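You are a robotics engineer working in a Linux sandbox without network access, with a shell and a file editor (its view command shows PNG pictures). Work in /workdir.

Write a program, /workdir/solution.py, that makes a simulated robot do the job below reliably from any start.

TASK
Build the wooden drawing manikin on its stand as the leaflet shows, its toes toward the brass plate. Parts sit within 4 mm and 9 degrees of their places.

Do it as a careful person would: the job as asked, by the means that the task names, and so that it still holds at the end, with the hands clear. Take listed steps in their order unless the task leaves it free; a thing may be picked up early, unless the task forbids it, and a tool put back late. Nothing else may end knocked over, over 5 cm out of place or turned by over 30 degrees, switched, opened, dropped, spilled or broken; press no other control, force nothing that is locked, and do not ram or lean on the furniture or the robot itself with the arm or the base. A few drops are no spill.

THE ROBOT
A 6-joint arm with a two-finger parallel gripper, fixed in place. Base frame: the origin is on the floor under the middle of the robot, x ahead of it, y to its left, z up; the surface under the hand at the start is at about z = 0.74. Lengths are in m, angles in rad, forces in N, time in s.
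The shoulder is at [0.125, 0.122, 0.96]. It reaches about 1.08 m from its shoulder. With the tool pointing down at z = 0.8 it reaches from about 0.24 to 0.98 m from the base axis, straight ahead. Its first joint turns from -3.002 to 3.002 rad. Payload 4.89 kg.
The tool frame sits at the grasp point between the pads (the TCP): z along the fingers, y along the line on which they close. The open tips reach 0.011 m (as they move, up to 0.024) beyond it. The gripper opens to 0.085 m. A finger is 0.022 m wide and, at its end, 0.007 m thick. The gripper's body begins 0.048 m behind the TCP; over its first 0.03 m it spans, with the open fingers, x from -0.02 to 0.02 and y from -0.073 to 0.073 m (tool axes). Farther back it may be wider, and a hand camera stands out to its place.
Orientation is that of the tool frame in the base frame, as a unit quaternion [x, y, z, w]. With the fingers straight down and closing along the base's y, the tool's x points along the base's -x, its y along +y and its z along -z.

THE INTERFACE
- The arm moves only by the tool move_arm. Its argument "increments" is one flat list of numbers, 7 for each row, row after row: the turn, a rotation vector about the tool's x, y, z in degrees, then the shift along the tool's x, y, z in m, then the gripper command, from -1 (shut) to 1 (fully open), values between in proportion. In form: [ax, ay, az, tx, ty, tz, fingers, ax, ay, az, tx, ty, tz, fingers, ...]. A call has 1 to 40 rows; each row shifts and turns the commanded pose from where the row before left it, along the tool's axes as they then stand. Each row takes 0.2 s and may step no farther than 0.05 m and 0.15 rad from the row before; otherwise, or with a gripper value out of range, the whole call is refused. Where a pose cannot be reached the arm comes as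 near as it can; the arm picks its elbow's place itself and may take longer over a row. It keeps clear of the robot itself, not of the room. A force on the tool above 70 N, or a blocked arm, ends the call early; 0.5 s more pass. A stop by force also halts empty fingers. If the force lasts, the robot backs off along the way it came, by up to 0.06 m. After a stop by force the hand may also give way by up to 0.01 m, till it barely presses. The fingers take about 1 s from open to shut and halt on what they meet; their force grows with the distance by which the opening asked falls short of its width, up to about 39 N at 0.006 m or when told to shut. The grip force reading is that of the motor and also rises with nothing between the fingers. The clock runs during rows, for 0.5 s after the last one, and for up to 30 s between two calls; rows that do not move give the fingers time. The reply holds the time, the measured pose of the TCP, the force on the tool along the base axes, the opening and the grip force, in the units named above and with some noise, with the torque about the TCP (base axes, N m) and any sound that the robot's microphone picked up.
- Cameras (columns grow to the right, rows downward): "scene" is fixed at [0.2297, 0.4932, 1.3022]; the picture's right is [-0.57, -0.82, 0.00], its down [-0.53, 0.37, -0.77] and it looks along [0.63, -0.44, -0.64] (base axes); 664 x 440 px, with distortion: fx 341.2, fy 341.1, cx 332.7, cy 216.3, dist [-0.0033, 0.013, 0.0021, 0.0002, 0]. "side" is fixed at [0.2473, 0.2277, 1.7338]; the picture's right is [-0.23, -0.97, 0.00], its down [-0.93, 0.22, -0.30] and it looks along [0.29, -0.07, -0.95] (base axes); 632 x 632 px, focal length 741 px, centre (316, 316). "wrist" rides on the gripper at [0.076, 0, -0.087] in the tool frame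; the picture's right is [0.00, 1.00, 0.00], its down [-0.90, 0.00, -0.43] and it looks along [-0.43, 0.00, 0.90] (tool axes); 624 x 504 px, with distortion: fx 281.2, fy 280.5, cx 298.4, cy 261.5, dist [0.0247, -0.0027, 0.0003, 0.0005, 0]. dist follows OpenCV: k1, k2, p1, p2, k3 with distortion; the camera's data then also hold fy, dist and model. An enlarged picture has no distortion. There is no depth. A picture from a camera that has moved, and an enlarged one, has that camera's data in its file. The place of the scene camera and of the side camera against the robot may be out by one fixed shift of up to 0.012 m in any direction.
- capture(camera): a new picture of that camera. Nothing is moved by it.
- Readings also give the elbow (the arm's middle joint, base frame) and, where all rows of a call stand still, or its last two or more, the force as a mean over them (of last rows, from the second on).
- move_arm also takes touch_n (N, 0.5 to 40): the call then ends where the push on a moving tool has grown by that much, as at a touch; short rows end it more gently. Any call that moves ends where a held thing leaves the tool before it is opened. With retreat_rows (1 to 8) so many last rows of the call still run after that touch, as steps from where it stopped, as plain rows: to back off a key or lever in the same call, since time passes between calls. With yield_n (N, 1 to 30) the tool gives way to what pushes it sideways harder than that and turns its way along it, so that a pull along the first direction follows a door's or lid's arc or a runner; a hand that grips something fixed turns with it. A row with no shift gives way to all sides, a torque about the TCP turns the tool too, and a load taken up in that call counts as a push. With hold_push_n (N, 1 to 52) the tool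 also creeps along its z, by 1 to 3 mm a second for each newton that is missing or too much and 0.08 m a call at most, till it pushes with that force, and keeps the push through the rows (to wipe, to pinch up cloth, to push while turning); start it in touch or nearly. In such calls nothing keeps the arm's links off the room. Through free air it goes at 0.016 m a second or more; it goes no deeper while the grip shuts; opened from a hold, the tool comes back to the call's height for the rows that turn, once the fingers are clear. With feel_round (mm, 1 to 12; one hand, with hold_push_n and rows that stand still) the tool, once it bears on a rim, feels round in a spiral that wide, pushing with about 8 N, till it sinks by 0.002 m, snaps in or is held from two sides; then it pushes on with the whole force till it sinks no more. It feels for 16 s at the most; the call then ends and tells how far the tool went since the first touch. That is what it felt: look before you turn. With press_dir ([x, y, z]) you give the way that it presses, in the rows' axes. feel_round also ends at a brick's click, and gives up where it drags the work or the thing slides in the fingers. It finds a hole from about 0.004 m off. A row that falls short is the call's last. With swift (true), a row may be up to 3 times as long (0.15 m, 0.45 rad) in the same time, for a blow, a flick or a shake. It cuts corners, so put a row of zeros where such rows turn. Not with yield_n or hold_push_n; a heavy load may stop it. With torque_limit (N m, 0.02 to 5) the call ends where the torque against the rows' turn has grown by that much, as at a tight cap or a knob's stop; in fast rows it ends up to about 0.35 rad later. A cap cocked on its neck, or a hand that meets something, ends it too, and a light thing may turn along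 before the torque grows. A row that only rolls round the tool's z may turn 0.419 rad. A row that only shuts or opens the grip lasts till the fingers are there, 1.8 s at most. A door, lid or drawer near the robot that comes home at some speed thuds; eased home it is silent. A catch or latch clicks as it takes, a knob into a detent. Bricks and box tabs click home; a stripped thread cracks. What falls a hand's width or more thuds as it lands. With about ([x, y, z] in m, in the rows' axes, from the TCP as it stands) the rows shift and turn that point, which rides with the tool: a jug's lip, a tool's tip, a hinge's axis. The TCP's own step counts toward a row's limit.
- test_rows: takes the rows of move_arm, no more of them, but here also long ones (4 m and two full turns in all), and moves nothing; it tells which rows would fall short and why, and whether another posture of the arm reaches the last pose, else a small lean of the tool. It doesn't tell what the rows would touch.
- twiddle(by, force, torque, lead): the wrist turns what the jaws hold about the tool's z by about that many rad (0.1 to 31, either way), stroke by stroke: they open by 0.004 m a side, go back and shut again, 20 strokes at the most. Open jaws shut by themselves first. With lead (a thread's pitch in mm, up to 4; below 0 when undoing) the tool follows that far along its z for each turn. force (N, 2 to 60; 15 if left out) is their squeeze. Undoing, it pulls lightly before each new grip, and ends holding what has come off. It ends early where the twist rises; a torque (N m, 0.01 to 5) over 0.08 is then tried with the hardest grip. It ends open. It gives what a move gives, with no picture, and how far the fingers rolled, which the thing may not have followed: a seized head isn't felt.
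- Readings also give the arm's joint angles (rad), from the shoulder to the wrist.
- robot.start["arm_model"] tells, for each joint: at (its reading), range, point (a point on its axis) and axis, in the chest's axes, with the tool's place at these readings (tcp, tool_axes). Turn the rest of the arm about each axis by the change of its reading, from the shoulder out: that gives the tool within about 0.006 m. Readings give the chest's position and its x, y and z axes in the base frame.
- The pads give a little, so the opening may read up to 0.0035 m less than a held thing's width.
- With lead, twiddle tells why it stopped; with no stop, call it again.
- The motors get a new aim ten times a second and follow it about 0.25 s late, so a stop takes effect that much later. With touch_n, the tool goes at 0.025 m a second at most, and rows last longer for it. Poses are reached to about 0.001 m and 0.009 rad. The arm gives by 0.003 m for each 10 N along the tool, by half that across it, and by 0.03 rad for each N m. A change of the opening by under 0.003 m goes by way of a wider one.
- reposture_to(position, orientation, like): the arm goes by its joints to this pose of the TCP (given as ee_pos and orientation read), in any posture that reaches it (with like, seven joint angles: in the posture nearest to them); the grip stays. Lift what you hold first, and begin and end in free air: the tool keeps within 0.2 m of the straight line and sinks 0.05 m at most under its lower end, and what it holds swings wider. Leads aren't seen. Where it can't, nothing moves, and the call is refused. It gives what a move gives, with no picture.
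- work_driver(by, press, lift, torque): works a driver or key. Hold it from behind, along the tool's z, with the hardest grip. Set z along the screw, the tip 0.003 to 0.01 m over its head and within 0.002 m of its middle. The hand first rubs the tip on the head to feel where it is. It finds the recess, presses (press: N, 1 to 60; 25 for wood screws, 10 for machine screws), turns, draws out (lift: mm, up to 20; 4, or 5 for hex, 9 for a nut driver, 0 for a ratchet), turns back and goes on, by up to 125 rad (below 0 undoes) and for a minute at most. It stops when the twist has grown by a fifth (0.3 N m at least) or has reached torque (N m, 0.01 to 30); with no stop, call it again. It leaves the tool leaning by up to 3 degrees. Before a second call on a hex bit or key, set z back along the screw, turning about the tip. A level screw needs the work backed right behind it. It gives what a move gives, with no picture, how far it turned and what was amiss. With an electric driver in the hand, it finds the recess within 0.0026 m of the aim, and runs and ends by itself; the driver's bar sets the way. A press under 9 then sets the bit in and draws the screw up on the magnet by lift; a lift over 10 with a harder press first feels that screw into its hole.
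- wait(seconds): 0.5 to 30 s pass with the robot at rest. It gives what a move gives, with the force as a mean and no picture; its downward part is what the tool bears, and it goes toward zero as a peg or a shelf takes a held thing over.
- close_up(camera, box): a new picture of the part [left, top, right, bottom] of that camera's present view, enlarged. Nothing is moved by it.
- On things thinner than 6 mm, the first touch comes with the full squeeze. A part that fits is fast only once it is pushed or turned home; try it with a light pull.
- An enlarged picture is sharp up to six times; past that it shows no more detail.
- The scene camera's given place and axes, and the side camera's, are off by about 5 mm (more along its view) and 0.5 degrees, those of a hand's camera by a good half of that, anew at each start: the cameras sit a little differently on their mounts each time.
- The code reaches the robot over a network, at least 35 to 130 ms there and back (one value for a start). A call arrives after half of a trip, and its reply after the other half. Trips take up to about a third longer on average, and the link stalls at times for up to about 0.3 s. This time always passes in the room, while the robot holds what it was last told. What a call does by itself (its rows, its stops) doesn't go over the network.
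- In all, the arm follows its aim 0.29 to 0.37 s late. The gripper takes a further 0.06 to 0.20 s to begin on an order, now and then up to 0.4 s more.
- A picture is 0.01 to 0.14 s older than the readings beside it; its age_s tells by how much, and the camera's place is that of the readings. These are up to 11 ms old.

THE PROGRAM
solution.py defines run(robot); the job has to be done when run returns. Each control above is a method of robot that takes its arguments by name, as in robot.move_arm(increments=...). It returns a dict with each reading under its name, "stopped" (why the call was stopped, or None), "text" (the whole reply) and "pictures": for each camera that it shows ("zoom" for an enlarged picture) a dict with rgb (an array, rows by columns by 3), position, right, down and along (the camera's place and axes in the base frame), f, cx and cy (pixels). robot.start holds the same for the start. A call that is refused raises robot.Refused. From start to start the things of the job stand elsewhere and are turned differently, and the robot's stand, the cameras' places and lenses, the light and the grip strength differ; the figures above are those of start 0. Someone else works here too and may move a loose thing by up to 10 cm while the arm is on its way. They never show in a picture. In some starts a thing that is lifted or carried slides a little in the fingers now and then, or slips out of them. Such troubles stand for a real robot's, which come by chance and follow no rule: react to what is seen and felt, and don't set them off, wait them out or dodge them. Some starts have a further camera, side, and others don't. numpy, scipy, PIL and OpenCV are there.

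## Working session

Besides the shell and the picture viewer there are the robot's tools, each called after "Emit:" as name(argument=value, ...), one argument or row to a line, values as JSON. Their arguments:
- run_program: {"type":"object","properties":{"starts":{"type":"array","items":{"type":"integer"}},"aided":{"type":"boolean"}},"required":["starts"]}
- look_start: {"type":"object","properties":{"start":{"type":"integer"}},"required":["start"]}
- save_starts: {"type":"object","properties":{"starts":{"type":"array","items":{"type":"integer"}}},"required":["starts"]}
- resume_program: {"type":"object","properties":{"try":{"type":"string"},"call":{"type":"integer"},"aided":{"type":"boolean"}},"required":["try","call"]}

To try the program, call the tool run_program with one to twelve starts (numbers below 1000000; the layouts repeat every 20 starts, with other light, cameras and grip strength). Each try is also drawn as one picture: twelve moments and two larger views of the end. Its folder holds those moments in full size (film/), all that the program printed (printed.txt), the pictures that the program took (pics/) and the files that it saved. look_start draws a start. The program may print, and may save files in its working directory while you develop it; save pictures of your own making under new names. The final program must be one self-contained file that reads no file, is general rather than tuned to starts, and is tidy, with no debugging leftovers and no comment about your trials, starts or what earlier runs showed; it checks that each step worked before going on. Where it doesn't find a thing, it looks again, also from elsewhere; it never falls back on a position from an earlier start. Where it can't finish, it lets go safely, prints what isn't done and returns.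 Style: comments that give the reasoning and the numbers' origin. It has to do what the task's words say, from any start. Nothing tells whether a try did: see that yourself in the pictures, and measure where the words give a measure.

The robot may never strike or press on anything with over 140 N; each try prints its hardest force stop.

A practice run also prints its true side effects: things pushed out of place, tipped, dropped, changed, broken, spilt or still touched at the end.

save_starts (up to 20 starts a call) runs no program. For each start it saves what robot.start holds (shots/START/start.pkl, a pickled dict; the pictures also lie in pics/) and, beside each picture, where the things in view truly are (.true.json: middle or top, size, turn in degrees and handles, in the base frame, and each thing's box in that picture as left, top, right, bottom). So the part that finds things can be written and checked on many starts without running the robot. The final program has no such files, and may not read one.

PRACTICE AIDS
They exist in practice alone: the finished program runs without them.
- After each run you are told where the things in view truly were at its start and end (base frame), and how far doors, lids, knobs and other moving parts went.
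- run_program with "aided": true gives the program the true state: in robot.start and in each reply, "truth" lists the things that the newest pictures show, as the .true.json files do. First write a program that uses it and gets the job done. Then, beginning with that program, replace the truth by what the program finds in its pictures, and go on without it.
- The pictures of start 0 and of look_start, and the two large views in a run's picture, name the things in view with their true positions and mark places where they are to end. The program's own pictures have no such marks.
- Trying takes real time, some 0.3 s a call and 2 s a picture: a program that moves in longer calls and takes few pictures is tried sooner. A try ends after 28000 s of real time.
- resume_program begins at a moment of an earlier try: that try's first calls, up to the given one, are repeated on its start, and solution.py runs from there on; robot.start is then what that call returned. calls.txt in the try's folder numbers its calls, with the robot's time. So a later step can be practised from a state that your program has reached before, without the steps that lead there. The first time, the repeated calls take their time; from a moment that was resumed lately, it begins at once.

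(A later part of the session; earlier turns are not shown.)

View /workdir/start0/pics/000_scene.png

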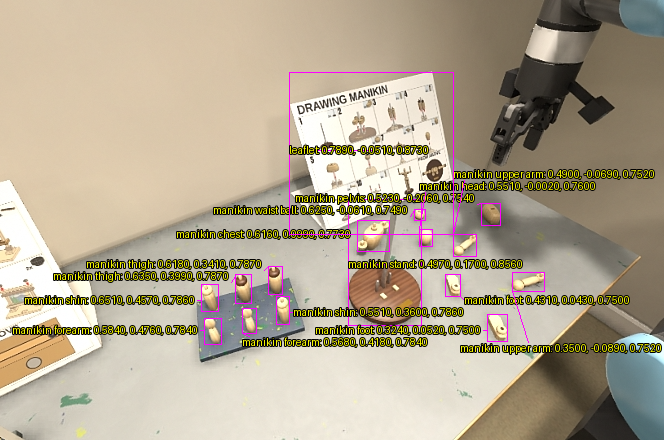

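```bash
cd /workdir; for s in 0 3 4 6 12 16; do echo "--- $s"; grep -E "TROUBLE|amiss|SLID|STOP|insert ->" runs/013_start$s/log.txt | sed 's/  */ /g; s/\[ /[/g' | cut -c1-130 | awk 'NR<=26'; done
```

```text
--- 0
[281 #98] insert -> True calls 2 [0.02 0.36 0.35]
[375 #122] insert -> True calls 4 [-0.1 0.05 -0.03]
[438 #142] insert -> True calls 2 [-0.43 -0.11 0.08]
[510 #166] insert -> True calls 4 [-0.19 -0. 0.08]
[571 #186] insert -> True calls 2 [-0.32 0.38 0.26]
[631 #207] insert -> True calls 2 [-0.01 0.98 0.17]
[712 #227] insert -> True calls 5 [-0.04 -0.3 0.02]
[774 #245] insert -> True calls 2 [-0.31 0.1 -0.1 ]
[829 #266] insert -> True calls 2 [-0.14 -0.24 -0.18]
[883 #285] insert -> True calls 2 [-0.26 0.68 -0.45]
[941 #308] insert -> True calls 2 [0.49 1.23 -1.2 ]
[1014 #331] insert -> True calls 2 [0.18 0. -1.41]
[1085 #352] insert -> True calls 2 [2.11 -0.07 0.71]
[1184 #378] insert -> True calls 5 [-0.88 0.93 -3.09]
[1211 #385] TROUBLE in step : the forearm did not stay on
[1430 #531] TROUBLE in step : not to be found: forearm
--- 3
[278 #99] insert -> True calls 2 [0.34 0.26 0.05]
[353 #125] TROUBLE in pick : the arm did not arrive (out of reach, approached as far as the arm can)
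[358 #129] TROUBLE in pick : the arm did not arrive (out of reach, approached as far as the arm can)
[365 #133] TROUBLE in pick : the arm did not arrive (out of reach, approached as far as the arm can)
[371 #137] TROUBLE in pick : the arm did not arrive (out of reach, approached as far as the arm can)
[378 #141] TROUBLE in pick : the arm did not arrive (out of reach, approached as far as the arm can)
[384 #145] TROUBLE in pick : the arm did not arrive (out of reach, approached as far as the arm can)
[391 #149] TROUBLE in pick : the arm did not arrive (out of reach, approached as far as the arm can)
[397 #153] TROUBLE in pick : the arm did not arrive (out of reach, approached as far as the arm can)
[408 #160] TROUBLE in pick : the arm did not arrive (out of reach, approached as far as the arm can)
[414 #164] TROUBLE in pick : the arm did not arrive (out of reach, approached as far as the arm can)
[420 #168] TROUBLE in pick : the arm did not arrive (out of reach, approached as far as the arm can)
--- 4
[281 #102] insert -> True calls 8 [0.14 0.07 0.14]
[472 #142] insert -> True calls 4 [-0.37 -0.34 0.08]
[544 #164] insert -> True calls 4 [-0.23 0.32 0.1 ]
[603 #184] insert -> True calls 2 [-0.44 -0.09 -0.19]
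[668 #205] insert -> True calls 2 [-0.36 -1.07 0.11]
[728 #225] insert -> True calls 2 [0.12 -0.57 0.32]
[815 #246] insert -> True calls 5 [0.47 0.56 -0.15]
[881 #265] insert -> True calls 2 [-0.23 0.37 -0.19]
[948 #286] insert -> True calls 2 [0.53 0.15 -0.04]
[1004 #305] insert -> True calls 2 [0.58 1.25 -0.44]
[1086 #330] insert -> True calls 4 [0.68 0.63 -2.41]
[1151 #353] insert -> True calls 2 [-0.44 -0.81 -1.51]
[1222 #376] insert -> True calls 2 [-0.72 -0.9 -1.77]
[1244 #383] TROUBLE in step : the forearm did not stay on
[1325 #410] insert -> True calls 2 [1.71 0.36 1.24]
[1342 #415] TROUBLE in step : the forearm can't be gripped as it seems to lie
[1357 #422] TROUBLE in step : the forearm can't be gripped as it seems to lie
[1371 #428] TROUBLE in step : the forearm can't be gripped as it seems to lie
[1383 #434] TROUBLE in step : the forearm can't be gripped as it seems to lie
[1489 #463] TROUBLE in step : the forearm can't be gripped as it seems to lie
[1516 #473] TROUBLE in step : the forearm can't be gripped as it seems to lie
[1543 #482] TROUBLE in step : the forearm can't be gripped as it seems to lie
[1569 #490] TROUBLE in step : the forearm can't be gripped as it seems to lie
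[1597 #499] TROUBLE in step : the forearm can't be gripped as it seems to lie
[1623 #507] TROUBLE in step : the forearm can't be gripped as it seems to lie
[1650 #516] TROUBLE in step : the forearm can't be gripped as it seems to lie
--- 6
[305 #113] insert -> True calls 8 [0.72 -0.24 -0.26]
[312 #116] TROUBLE in step : the foot can't be gripped as it seems to lie
[335 #123] TROUBLE in step : the foot can't be gripped as it seems to lie
[356 #129] TROUBLE in step : the foot can't be gripped as it seems to lie
[375 #135] TROUBLE in step : the foot can't be gripped as it seems to lie
[394 #141] TROUBLE in step : the foot can't be gripped as it seems to lie
[413 #147] TROUBLE in step : the foot can't be gripped as it seems to lie
[430 #153] TROUBLE in step : the foot can't be gripped as it seems to lie
[451 #159] TROUBLE in step : the foot can't be gripped as it seems to lie
[468 #165] TROUBLE in step : the foot can't be gripped as it seems to lie
[487 #171] TROUBLE in step : the foot can't be gripped as it seems to lie
[509 #177] TROUBLE in step : the foot can't be gripped as it seems to lie
[529 #183] TROUBLE in step : the foot can't be gripped as it seems to lie
--- 12
[306 #109] insert -> True calls 2 [-0.26 -0.02 -0.11]
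[418 #143] fit32 SLID foot [0.59 0.89] gap 46.6 T [-1.2 1.3 -4.4] by [-1.01 0.84 -4.28] swing -1.0 T [-0.2 0.4 -0.1]
[450 #152] insert -> True calls 2 [0.28 -0.09 0.29]
[519 #173] insert -> True calls 2 [-0.04 0.1 0.07]
[586 #197] insert -> False calls 6 [2.07 -1.16 12.87]
[658 #224] insert -> False calls 24 [-1. -0.81 12.79]
[695 #237] insert -> True calls 10 [-0.43 -0.69 0.08]
[765 #258] insert -> True calls 2 [0.04 0.11 0.26]
[894 #301] insert -> True calls 2 [0.62 0.19 -0.01]
[936 #316] fit76 SLID pelvis [0.38 0.84] gap 31.9 T [0.8 -0.5 -0.5] by [0.56 -0.48 -0.04] swing 4.5 T [0.2 0. -0.4]
[980 #324] insert -> True calls 5 [-0.23 0.55 0.43]
[1078 #363] insert -> True calls 2 [0.25 -0.05 0.01]
[1133 #381] insert -> True calls 2 [0.23 0.19 -0.17]
[1181 #399] insert -> True calls 2 [0.65 0.15 -0.36]
[1269 #425] insert -> False calls 6 [0.17 0.55 12.32]
[1371 #449] insert -> False calls 21 [1.37 0.16 12.24]
[1724 #511] insert -> True calls 59 [-1.5 -2.88 2.57]
[1744 #518] TROUBLE in step : the upper arm did not stay on
[2031 #665] TROUBLE in step : not to be found: upper arm
--- 16
[401 #157] insert -> True calls 7 [0.2 0.14 -0.06]
[485 #180] insert -> True calls 4 [0.18 -0.1 -0.11]
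[529 #194] ! follow reach place gap 0.0 F [-0.5, -0.9, -0.2] z 1.0561 STOP stopped in row 13: the held thing left the tool; the co
[529 #194] TROUBLE in step : the arm did not arrive (stopped in row 13: the held thing left the tool; the commanded pose is now th
[533 #197] TROUBLE in unload : the shin slipped out of the fingers
[1056 #527] TROUBLE in step : not to be found: shin
```

```bash
cd /workdir; python3 - <<'E'
from PIL import Image
im=Image.open('runs/013_start3/film.png'); print(im.size)
E
cat runs/013_start3/printed.txt; tail -3 runs/013_start3/calls.txt | cut -c1-200
```

```text
(1280, 1000)
Trying again: the arm did not arrive (out of reach, approached as far as the arm can).
Trying again: the arm did not arrive (out of reach, approached as far as the arm can).
Trying again: the arm did not arrive (out of reach, approached as far as the arm can).
Trying again: the arm did not arrive (out of reach, approached as far as the arm can).
Trying again: the arm did not arrive (out of reach, approached as far as the arm can).
Trying again: the arm did not arrive (out of reach, approached as far as the arm can).
Trying again: the arm did not arrive (out of reach, approached as far as the arm can).
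Trying again: the arm did not arrive (out of reach, approached as far as the arm can).
Trying again: the arm did not arrive (out of reach, approached as far as the arm can).
Trying again: the arm did not arrive (out of reach, approached as far as the arm can).
Trying again: the arm did not arrive (out of reach, approached as far as the arm can).
trouble the foot would not go on
166 278.7 s move_arm
167 278.9 s close_up
168 280.7 s move_arm
```

View /workdir/runs/013_start0/film.png

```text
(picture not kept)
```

```bash
cd /workdir; ls pics | head -80; cat dev/exp2.py | head -70
```

```text
a.png
all_scene.png
b.png
def run(robot):
    arm=Arm(robot); kin=arm.kin
    home=shift(480,-60,1130)@pointing(180,0)
    arm.go(shift(0,0,1130-arm.aim[2,3])@arm.aim,40); arm.follow(kin.swing(arm.aim,home,45))
    np.set_printoptions(precision=2,suppress=True,linewidth=200)
    for touch in (0,1):
      for d in ((0,0,0),(0,0,.5),(0,0,2),(0,0,4),(0,0,12),(.5,.5,0),(2,2,0)):
        res=[]
        for i in range(12):
            g=shift(*np.array(d)*(1 if i%4<2 else -1))@arm.aim
            arm.send(line(arm.aim,g,2)+[g]*2,**({'touch_n':1.5} if touch else {})); res.append(np.r_[(arm.pose-arm.aim)[:3,3],np.degrees(rotvec(inverse(arm.aim)@arm.pose))])
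        res=np.array(res); print(touch,d,'mean',res.mean(0)[:3],'sd',res.std(0),'step sd',np.diff(res,axis=0).std(0)[:3]/1.41)
```

```bash
cd /workdir; sed -n '/#287\]/,/#386\]/p' runs/013_start0/log.txt | sed 's/  */ /g; s/\[ /[/g' | grep -v "fingers\|stand_has" | cut -c1-150; echo; sed -n '/#353\]/,/#412\]/p' runs/013_start4/log.txt | sed 's/  */ /g; s/\[ /[/g' | grep -v "fingers\|stand_has"| cut -c1-150
```

```text
[1151 #353] feel [-0.44 -0.81 -1.51] F [1.08 0.51 0.95] 
[1151 #353] insert -> True calls 2 [-0.44 -0.81 -1.51]
[1156 #356] fit95 is_home upper arm [-0.39 -0.24 0.87 -0.07 0.55 0.75] match 0.93 99 T [-0. 0.3 -2.2]
[1156 #356] ===== forearm
[1159 #358] fit96 measure_arms chest [-0.16 -0.01 -0. 0. -0.01 0.3 ] match 0.95 60 T [-0. -0.4 -0.8]
[1159 #358] fit97 measure_arms upper arm [0.3 0.15 -0.01 -0.01 0.02 0.89] match 0.93 69 T [1.5 0.5 -1.5]
[1159 #358] fit98 measure_arms upper arm [-0.58 -0.36 0.01 -0. 0.01 0.87] match 0.94 63 T [-0.3 0.1 -1.6]
[1159 #358] arms chest [-0.4 0.5] 0.3 upper arm [41.3 0.6] 0.6 upper arm [-42.4 0. ] 0.9
[1161 #358] pick forearm [402. 384. 785.] lean 0 grip cost 0 w 14.9 pitch 0 site in tool [0. 0. -0.42]
[1171 #363] fit100 pick forearm [-0.73 0.35 -0. 0. 0. 1.79] match 0.99 170 T [-0.3 -0.2 -0.7]
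[1190 #370] fit101 held forearm [0.63 0.63] gap 14.5 T [-0.4 -0.3 -0.3]
[1198 #373] fit103 held forearm [0.65 0.65] gap 14.5 T [-0.9 0.1 -0.1]
[1205 #375] feel [0.53 -0.7 13.23] F [-0.17 -0.09 -0.24] 
[1222 #376] feel [-0.72 -0.9 -1.77] F [0.77 -0.37 1.2 ] 
[1222 #376] insert -> True calls 2 [-0.72 -0.9 -1.77]
[1233 #379] fit105 is_home forearm [0.26 -0.16 -2.18 -0.64 0.15 0.3 ] match 0.06 135 T [-44.2 53.5 -277.1]
[1243 #383] fit106 is_home forearm [1.59 4.14 3.31 3.21 0.4 0.38] match 0.11 worst 0.04 234 T [-45.3 51.2 -282.5]
[1244 #383] fit107 is_home forearm [1.55 1.83 -1. 1.93 -3.25 1.98] match 0.10 worst 0.01 242 T [-43.5 53.1 -288.2]
[1244 #383] fit108 is_home forearm [3.31 3.74 0.7 3.5 -1.03 1.01] match 0.09 worst 0.02 241 T [-46.3 51.6 -284.9]
[1244 #383] fit109 is_home forearm [1.55 1.83 -1. 1.93 -3.25 1.98] match 0.10 worst 0.01 242 T [-43.5 53.1 -288.2]
[1244 #383] TROUBLE in step : the forearm did not stay on
[1244 #383] FORGET forearm [596. 114. 1035.]
[1244 #383] ===== forearm
[1244 #383] scan [596. 114.] 0 missing 1
[1255 #390] fit110 identify forearm [0.32 -0.38 -0.05 -9.24 16.04 -2.75] match 0.90 worst 0.88 175 T [0.1 0. -0.1] of [0.9 0.46]
[1255 #390] identify [550. 169.] -> forearm [551.9 168. 746.1] 13 lean 94
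[1259 #392] fit111 measure_arms chest [0.03 0.14 -0.01 -0. 0. -0.9 ] match 0.96 69 T [-0. -0.3 -0.8]
[1259 #392] fit112 measure_arms upper arm [0.04 -0.16 -0. 0. 0. -1.61] match 0.93 68 T [1.3 0.3 -1.5]
[1259 #392] fit113 measure_arms upper arm [1.08 -0.68 -0.01 0.01 -0.01 -0.95] match 0.92 59 T [0.9 0.3 -1.6]
[1259 #392] arms chest [-0.4 0.3] -0.6 upper arm [41.3 0.4] -1.0 upper arm [-43.5 0.7] -0.1
[1260 #392] pick forearm [393. 325. 785.] lean 0 grip cost 2 w 14.9 pitch 10 site in tool [0.83 0. 1.28]
[1272 #397] fit115 pick forearm [-0.44 0.22 0. 0. 0. 1.52] match 1.00 156 T [-0.3 -0.8 -0.7]
[1297 #404] fit116 held forearm [0.67 0.67] gap 14.4 T [-0.5 -0.3 -0.5]
[1306 #407] fit118 held forearm [0.66 0.66] gap 14.4 T [-0.3 -0.3 -0.6]
[1313 #409] feel [0.54 -0.17 12.44] F [-0.07 -0.11 -0.04] 
[1325 #410] feel [1.71 0.36 1.24] F [1.27 -0.92 0.8 ] TOUCH 
[1325 #410] insert -> True calls 2 [1.71 0.36 1.24]
[1333 #413] fit120 is_home forearm [-0.48 -0.02 -1.77 -1.45 3.8 -7.9 ] match 0.97 144 T [0. -0.2 -1.4]
[1333 #413] ===== forearm
[1337 #415] fit121 measure_arms chest [-0.19 0.06 -0.01 -0.01 -0.01 -0.05] match 0.94 69 T [-0.2 -0.3 -0.8]
[1337 #415] fit122 measure_arms upper arm [0.18 -0.64 -0. -0.11 0.01 0.77] match 0.87 84 T [1.1 0.6 -1.5]
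[1337 #415] fit123 measure_arms upper arm [-0.81 0.3 -0. -0. 0. -0.29] match 0.98 56 T [0.1 0.3 -1.6]
[1337 #415] arms chest [-0.3 0.3] -0.6 upper arm [41.5 -0.2] -0.2 upper arm [-42.7 0.4] -0.4 forearm [95.2 0. ] -0.2
[1342 #415] TROUBLE in step : the forearm can't be gripped as it seems to lie
[1342 #415] FORGET forearm [552. 168. 746.]
[1342 #415] ===== forearm
[1342 #415] scan [552. 168.] 0 missing 1
[1350 #420] fit124 identify forearm [0.43 -0.08 -0.01 -4.82 9.14 -3.3 ] match 0.93 94 T [-0. -0. -0.1]
[1351 #420] identify [549. 170.] -> forearm [552. 168. 746.1] 21 lean 95
[1354 #422] fit125 measure_arms chest [0.3 -0.22 -0.01 0.01 0.02 0.03] match 0.97 63 T [0.1 -0.4 -0.8]
[1354 #422] fit126 measure_arms upper arm [-0.51 0.5 0. -0.07 0. -0.2 ] match 0.83 88 T [1.7 0.3 -1.5]
[1354 #422] fit127 measure_arms upper arm [-0.26 -0.45 0.01 -0. 0.01 0.43] match 0.98 62 T [-0.1 0. -1.6]
[1354 #422] arms chest [-0.6 0.5] -0.6 upper arm [41. 0.3] -0.4 upper arm [-42.5 0.8] 0.1 forearm [94.7 0.3] -0.4
[1357 #422] TROUBLE in step : the forearm can't be gripped as it seems to lie
[1357 #422] FORGET forearm [552. 168. 746.]
[1357 #422] ===== forearm
[1357 #422] scan [552. 168.] 0 missing 1
[1364 #426] fit128 identify forearm [0.41 0.01 0.02 -2.88 6.25 -3.63] match 0.88 91 T [0.4 0.1 -0.1]
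[1364 #426] identify [548. 170.] -> forearm [551.6 167.9 746.1] 25 lean 95
[1367 #428] fit129 measure_arms chest [0.05 -0.11 -0. 0.01 0. 0.03] match 0.97 60 T [0.2 -0.5 -0.8]
[1367 #428] fit130 measure_arms upper arm [0.15 0.52 0. -0.06 -0. -0.42] match 0.82 91 T [1.6 -0.1 -1.5]
[1367 #428] fit131 measure_arms upper arm [0.32 0.01 0. -0. 0.01 -0.27] match 0.94 63 T [0.2 -0. -1.6]
[1367 #428] arms chest [-0.6 0.6] -0.6 upper arm [41.1 0.8] -0.8 upper arm [-42.8 0.8] -0.2 forearm [94.9 0.5] -0.8
[1371 #428] TROUBLE in step : the forearm can't be gripped as it seems to lie
[1371 #428] FORGET forearm [552. 168. 746.]
[1371 #428] ===== forearm
[1371 #428] scan [552. 168.] 0 missing 1
[1377 #432] fit132 identify forearm [0.42 -0.05 0. -4.26 8.42 -3.4 ] match 0.89 93 T [-0. 0.4 -0.1]
[1377 #432] identify [548. 170.] -> forearm [552. 167.6 746.1] 22 lean 95
[1380 #434] fit133 measure_arms chest [-0.07 -0.19 -0. 0.02 -0.01 0.07] match 0.99 67 T [0.1 -0.7 -0.8]
[1380 #434] fit134 measure_arms upper arm [-0.18 -0.09 -0.01 -0.09 0.01 0.36] match 0.79 87 T [1.8 -0.1 -1.5]
[1380 #434] fit135 measure_arms upper arm [0.11 -0.08 0. -0. 0. 0.05] match 0.92 59 T [0.3 -0.1 -1.6]
[1380 #434] arms chest [-0.5 0.8] -0.5 upper arm [41. 0.7] -0.5 upper arm [-42.9 0.9] -0.1 forearm [94.7 0.7] -0.5
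[1383 #434] TROUBLE in step : the forearm can't be gripped as it seems to lie
[1383 #434] FORGET forearm [552. 168. 746.]
[1383 #434] ===== forearm
[1383 #434] scan [552. 168.] 0 missing 1
[1390 #438] fit136 identify forearm [0.51 -0.13 -0. -3.7 6.75 -3.62] match 0.88 92 T [0.5 0.1 -0.1]
[1390 #438] identify [548. 171.] -> forearm [551.5 167.9 746.1] 24 lean 94
[1393 #440] fit137 measure_arms chest [-0.07 0.19 0. -0.01 -0.01 0.02] match 0.97 65 T [0. -0.6 -0.8]
[1393 #440] fit138 measure_arms upper arm [0.29 -0.13 0.01 -0.05 0. -0.29] match 0.80 89 T [1.4 0. -1.5]
[1394 #440] fit139 measure_arms upper arm [-0.24 0.26 0.01 -0. 0.01 -0.18] match 0.90 63 T [0.1 0.1 -1.6]
[1394 #440] arms chest [-0.5 0.6] -0.5 upper arm [41.3 0.6] -0.8 upper arm [-42.7 0.6] -0.3 forearm [95. 0.4] -0.8
[1398 #440] pick forearm [552. 168. 746.] lean 94 grip cost 71 w 14.9 pitch 140 site in tool [0.84 -0.46 30.71]
[1412 #445] fit141 pick forearm [0.33 0.6 0.18 -5. 12.03 1.52] match 0.95 193 T [0.1 -0.5 -0.2]
[1424 #450] SET DOWN [606. -23. 749.] 94
[1450 #453] fit142 held forearm [0.62 0.62] gap 14.3 T [0.1 0.4 -0.9]
[1465 #456] fit144 held forearm [0.58 0.58] gap 14.3 T [0.7 -0.2 -0.6]
[1475 #458] ! feel set_down _ gap 14.3 F [-1.0, 0.8, 0.2] z 0.7699 TOUCH 
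[1479 #461] fit146 set_down forearm [-0.05 -0.28 0.17 -0.21 9.81 -0.38] match 0.95 202 T [0.1 0.8 -0.3]
[1479 #461] ===== forearm
[1486 #463] fit147 measure_arms chest [-0.04 0.13 0.01 -0.01 -0. 0.03] match 0.98 65 T [-0. -0.4 -0.8]
[1486 #463] fit148 measure_arms upper arm [-0.3 -0.42 -0. -0.04 0.01 0.16] match 0.94 103 T [1.7 0.4 -1.5]
[1486 #463] fit149 measure_arms upper arm [0.39 -0.33 -0.02 -0. 0.01 0.05] match 0.91 82 T [0.5 -0.2 -1.5]
[1486 #463] arms chest [-0.4 0.5] -0.5 upper arm [41. 0.1] -0.6 upper arm [-43. 1.] -0.3 forearm [94.7 0.1] -0.6
[1489 #463] TROUBLE in step : the forearm can't be gripped as it seems to lie
[1489 #463] FORGET forearm [605. 8. 746.]
[1489 #463] ===== forearm
[1489 #463] scan [605. 8.] 0 missing 1
[1507 #471] fit150 identify forearm [0.51 0.33 -0.27 -0.56 12.16 -0.38] match 0.96 worst 0.93 167 T [0.4 -0. 0.2]
[1507 #471] identify [602. 8.] -> forearm [604.6 9. 745.8] -161 lean 95
[1507 #471] identify [696. 287.] -> none
[1512 #473] fit151 measure_arms chest [-0.07 0.26 0.01 -0.03 -0.01 -0.07] match 0.98 63 T [-0.1 -0.2 -0.8]
[1512 #473] fit152 measure_arms upper arm [0.64 -0.1 -0.02 0.01 0.03 -0.05] match 0.94 108 T [1. 0.4 -1.5]
[1512 #473] fit153 measure_arms upper arm [-0.96 0.56 -0.01 -0. 0.02 -0.12] match 0.99 83 T [-0.5 0.2 -1.5]
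[1512 #473] arms chest [-0.4 0.2] -0.5 upper arm [41.6 0. ] -0.6 upper arm [-42.1 0.4] -0.4 forearm [95.3 -0. ] -0.6
[1516 #473] TROUBLE in step : the forearm can't be gripped as it seems to lie
[1516 #473] FORGET forearm [605. 9. 746.]
[1516 #473] ===== forearm
[1516 #473] scan [605. 9.] 0 missing 1
[1535 #480] fit154 identify forearm [0.45 0.6 -0. -0.08 11.57 -0.32] match 0.93 worst 0.92 170 T [-0.2 0.6 -0.1]
[1535 #480] identify [603. 8.] -> forearm [605.2 8.4 746.1] -162 lean 94
[1535 #480] identify [694. 277.] -> none
[1539 #482] fit155 measure_arms chest [-0.25 0.07 0. -0.02 -0.02 -0.05] match 0.96 55 T [-0.4 -0.1 -0.8]
[1539 #482] fit156 measure_arms upper arm [0.39 -0.06 -0.02 0. 0.03 0.04] match 0.94 105 T [0.6 0.4 -1.4]
[1539 #482] fit157 measure_arms upper arm [-0.24 0.04 -0.01 -0. 0.03 0.07] match 0.94 83 T [-0.8 0.2 -1.5]
[1539 #482] arms chest [-0.1 0.1] -0.6 upper arm [42. -0.] -0.6 upper arm [-41.8 0.4] -0.3 forearm [95.7 -0.1] -0.6
[1543 #482] TROUBLE in step : the forearm can't be gripped as it seems to lie
[1543 #482] FORGET forearm [605. 8. 746.]
[1543 #482] ===== forearm
[1543 #482] scan [605. 8.] 0 missing 1
[1561 #488] fit158 identify forearm [0.06 0.41 0.12 -0.13 11.54 -0.36] match 0.95 worst 0.95 170 T [0.1 0.6 -0.2]
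[1561 #488] identify [603. 8.] -> forearm [604.9 8.4 746.2] -162 lean 94
[1565 #490] fit159 measure_arms chest [0.2 -0.04 -0. -0.01 0.01 0.03] match 0.98 60 T [-0.2 -0.1 -0.8]
[1565 #490] fit160 measure_arms upper arm [-0.5 0.01 -0.02 0.01 0.03 -0. ] match 0.92 108 T [1.1 0.5 -1.4]
[1565 #490] fit161 measure_arms upper arm [0.28 -0.08 -0.01 -0. 0.03 -0.05] match 0.95 83 T [-0.5 0.1 -1.5]
[1565 #490] arms chest [-0.3 0.2] -0.6 upper arm [41.5 -0. ] -0.6 upper arm [-42.1 0.5] -0.4 forearm [95.2 -0.1] -0.6
[1569 #490] TROUBLE in step : the forearm can't be gripped as it seems to lie
[1569 #490] FORGET forearm [605. 8. 746.]
[1569 #490] ===== forearm
[1569 #490] scan [605. 8.] 0 missing 1
[1588 #497] fit162 identify forearm [0.65 0.48 -0.25 0.05 11.73 -0.31] match 0.97 worst 0.96 170 T [-0.1 0.1 0.1]
[1588 #497] identify [602. 8.] -> forearm [605.1 8.9 745.9] -162 lean 94
[1588 #497] identify [695. 284.] -> none
[1592 #499] fit163 measure_arms chest [-0.16 -0.18 -0. 0.01 -0.01 0.07] match 0.98 53 T [-0.3 -0.3 -0.8]
[1592 #499] fit164 measure_arms upper arm [0.33 0.33 -0.02 0.01 0.03 -0.07] match 0.95 107 T [0.8 0.2 -1.3]
[1592 #499] fit165 measure_arms upper arm [-0.31 -0.2 -0.01 -0. 0.03 0.02] match 0.94 83 T [-0.7 -0.1 -1.5]
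[1592 #499] arms chest [-0.1 0.4] -0.5 upper arm [41.8 0.3] -0.7 upper arm [-41.8 0.7] -0.3 forearm [95.6 0.2] -0.7
[1597 #499] TROUBLE in step : the forearm can't be gripped as it seems to lie
[1597 #499] FORGET forearm [605. 9. 746.]
[1597 #499] ===== forearm
[1597 #499] scan [605. 9.] 0 missing 1
[1614 #505] fit166 identify forearm [0.71 0.23 -0.72 -0.57 11.42 -0.35] match 0.96 worst 0.95 169 T [0.3 0.3 0.6]
[1614 #505] identify [602. 8.] -> forearm [604.7 8.7 745.4] -162 lean 95
[1618 #507] fit167 measure_arms chest [0.18 -0.03 0.01 -0.01 0.01 0.08] match 0.94 62 T [-0.1 -0.3 -0.8]
[1618 #507] fit168 measure_arms upper arm [-0.32 -0.15 -0.02 0.02 0.02 0.11] match 0.92 107 T [1.1 0.3 -1.3]
[1618 #507] fit169 measure_arms upper arm [0.35 0.03 -0.01 -0. 0.03 -0. ] match 0.96 83 T [-0.4 -0. -1.4]
[1618 #507] arms chest [-0.3 0.4] -0.4 upper arm [41.5 0.2] -0.6 upper arm [-42.2 0.6] -0.3 forearm [95.3 0.1] -0.6
[1623 #507] TROUBLE in step : the forearm can't be gripped as it seems to lie
[1623 #507] FORGET forearm [605. 9. 745.]
[1623 #507] ===== forearm
[1623 #507] scan [605. 9.] 0 missing 1
[1641 #514] fit170 identify forearm [0.36 0.24 -0.21 -0.18 12.25 -0.38] match 0.97 worst 0.95 169 T [0. 0.3 0.1]
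[1641 #514] identify [603. 8.] -> forearm [605. 8.7 745.9] -161 lean 95
[1641 #514] identify [697. 285.] -> none
[1646 #516] fit171 measure_arms chest [-0.06 0.13 -0. -0.02 -0. -0.22] match 0.98 55 T [-0.2 -0.2 -0.8]
[1646 #516] fit172 measure_arms upper arm [0.36 -0.15 -0.02 -0. 0.03 -0.07] match 0.95 106 T [0.7 0.4 -1.3]
[1646 #516] fit173 measure_arms upper arm [-0.18 0.14 -0.01 -0. 0.03 -0.04] match 0.94 83 T [-0.6 0.1 -1.4]
[1646 #516] arms chest [-0.3 0.3] -0.6 upper arm [41.9 0. ] -0.6 upper arm [-42. 0.5] -0.4 forearm [95.6 -0.1] -0.6
[1650 #516] TROUBLE in step : the forearm can't be gripped as it seems to lie
[1650 #516] FORGET forearm [605. 9. 746.]
```

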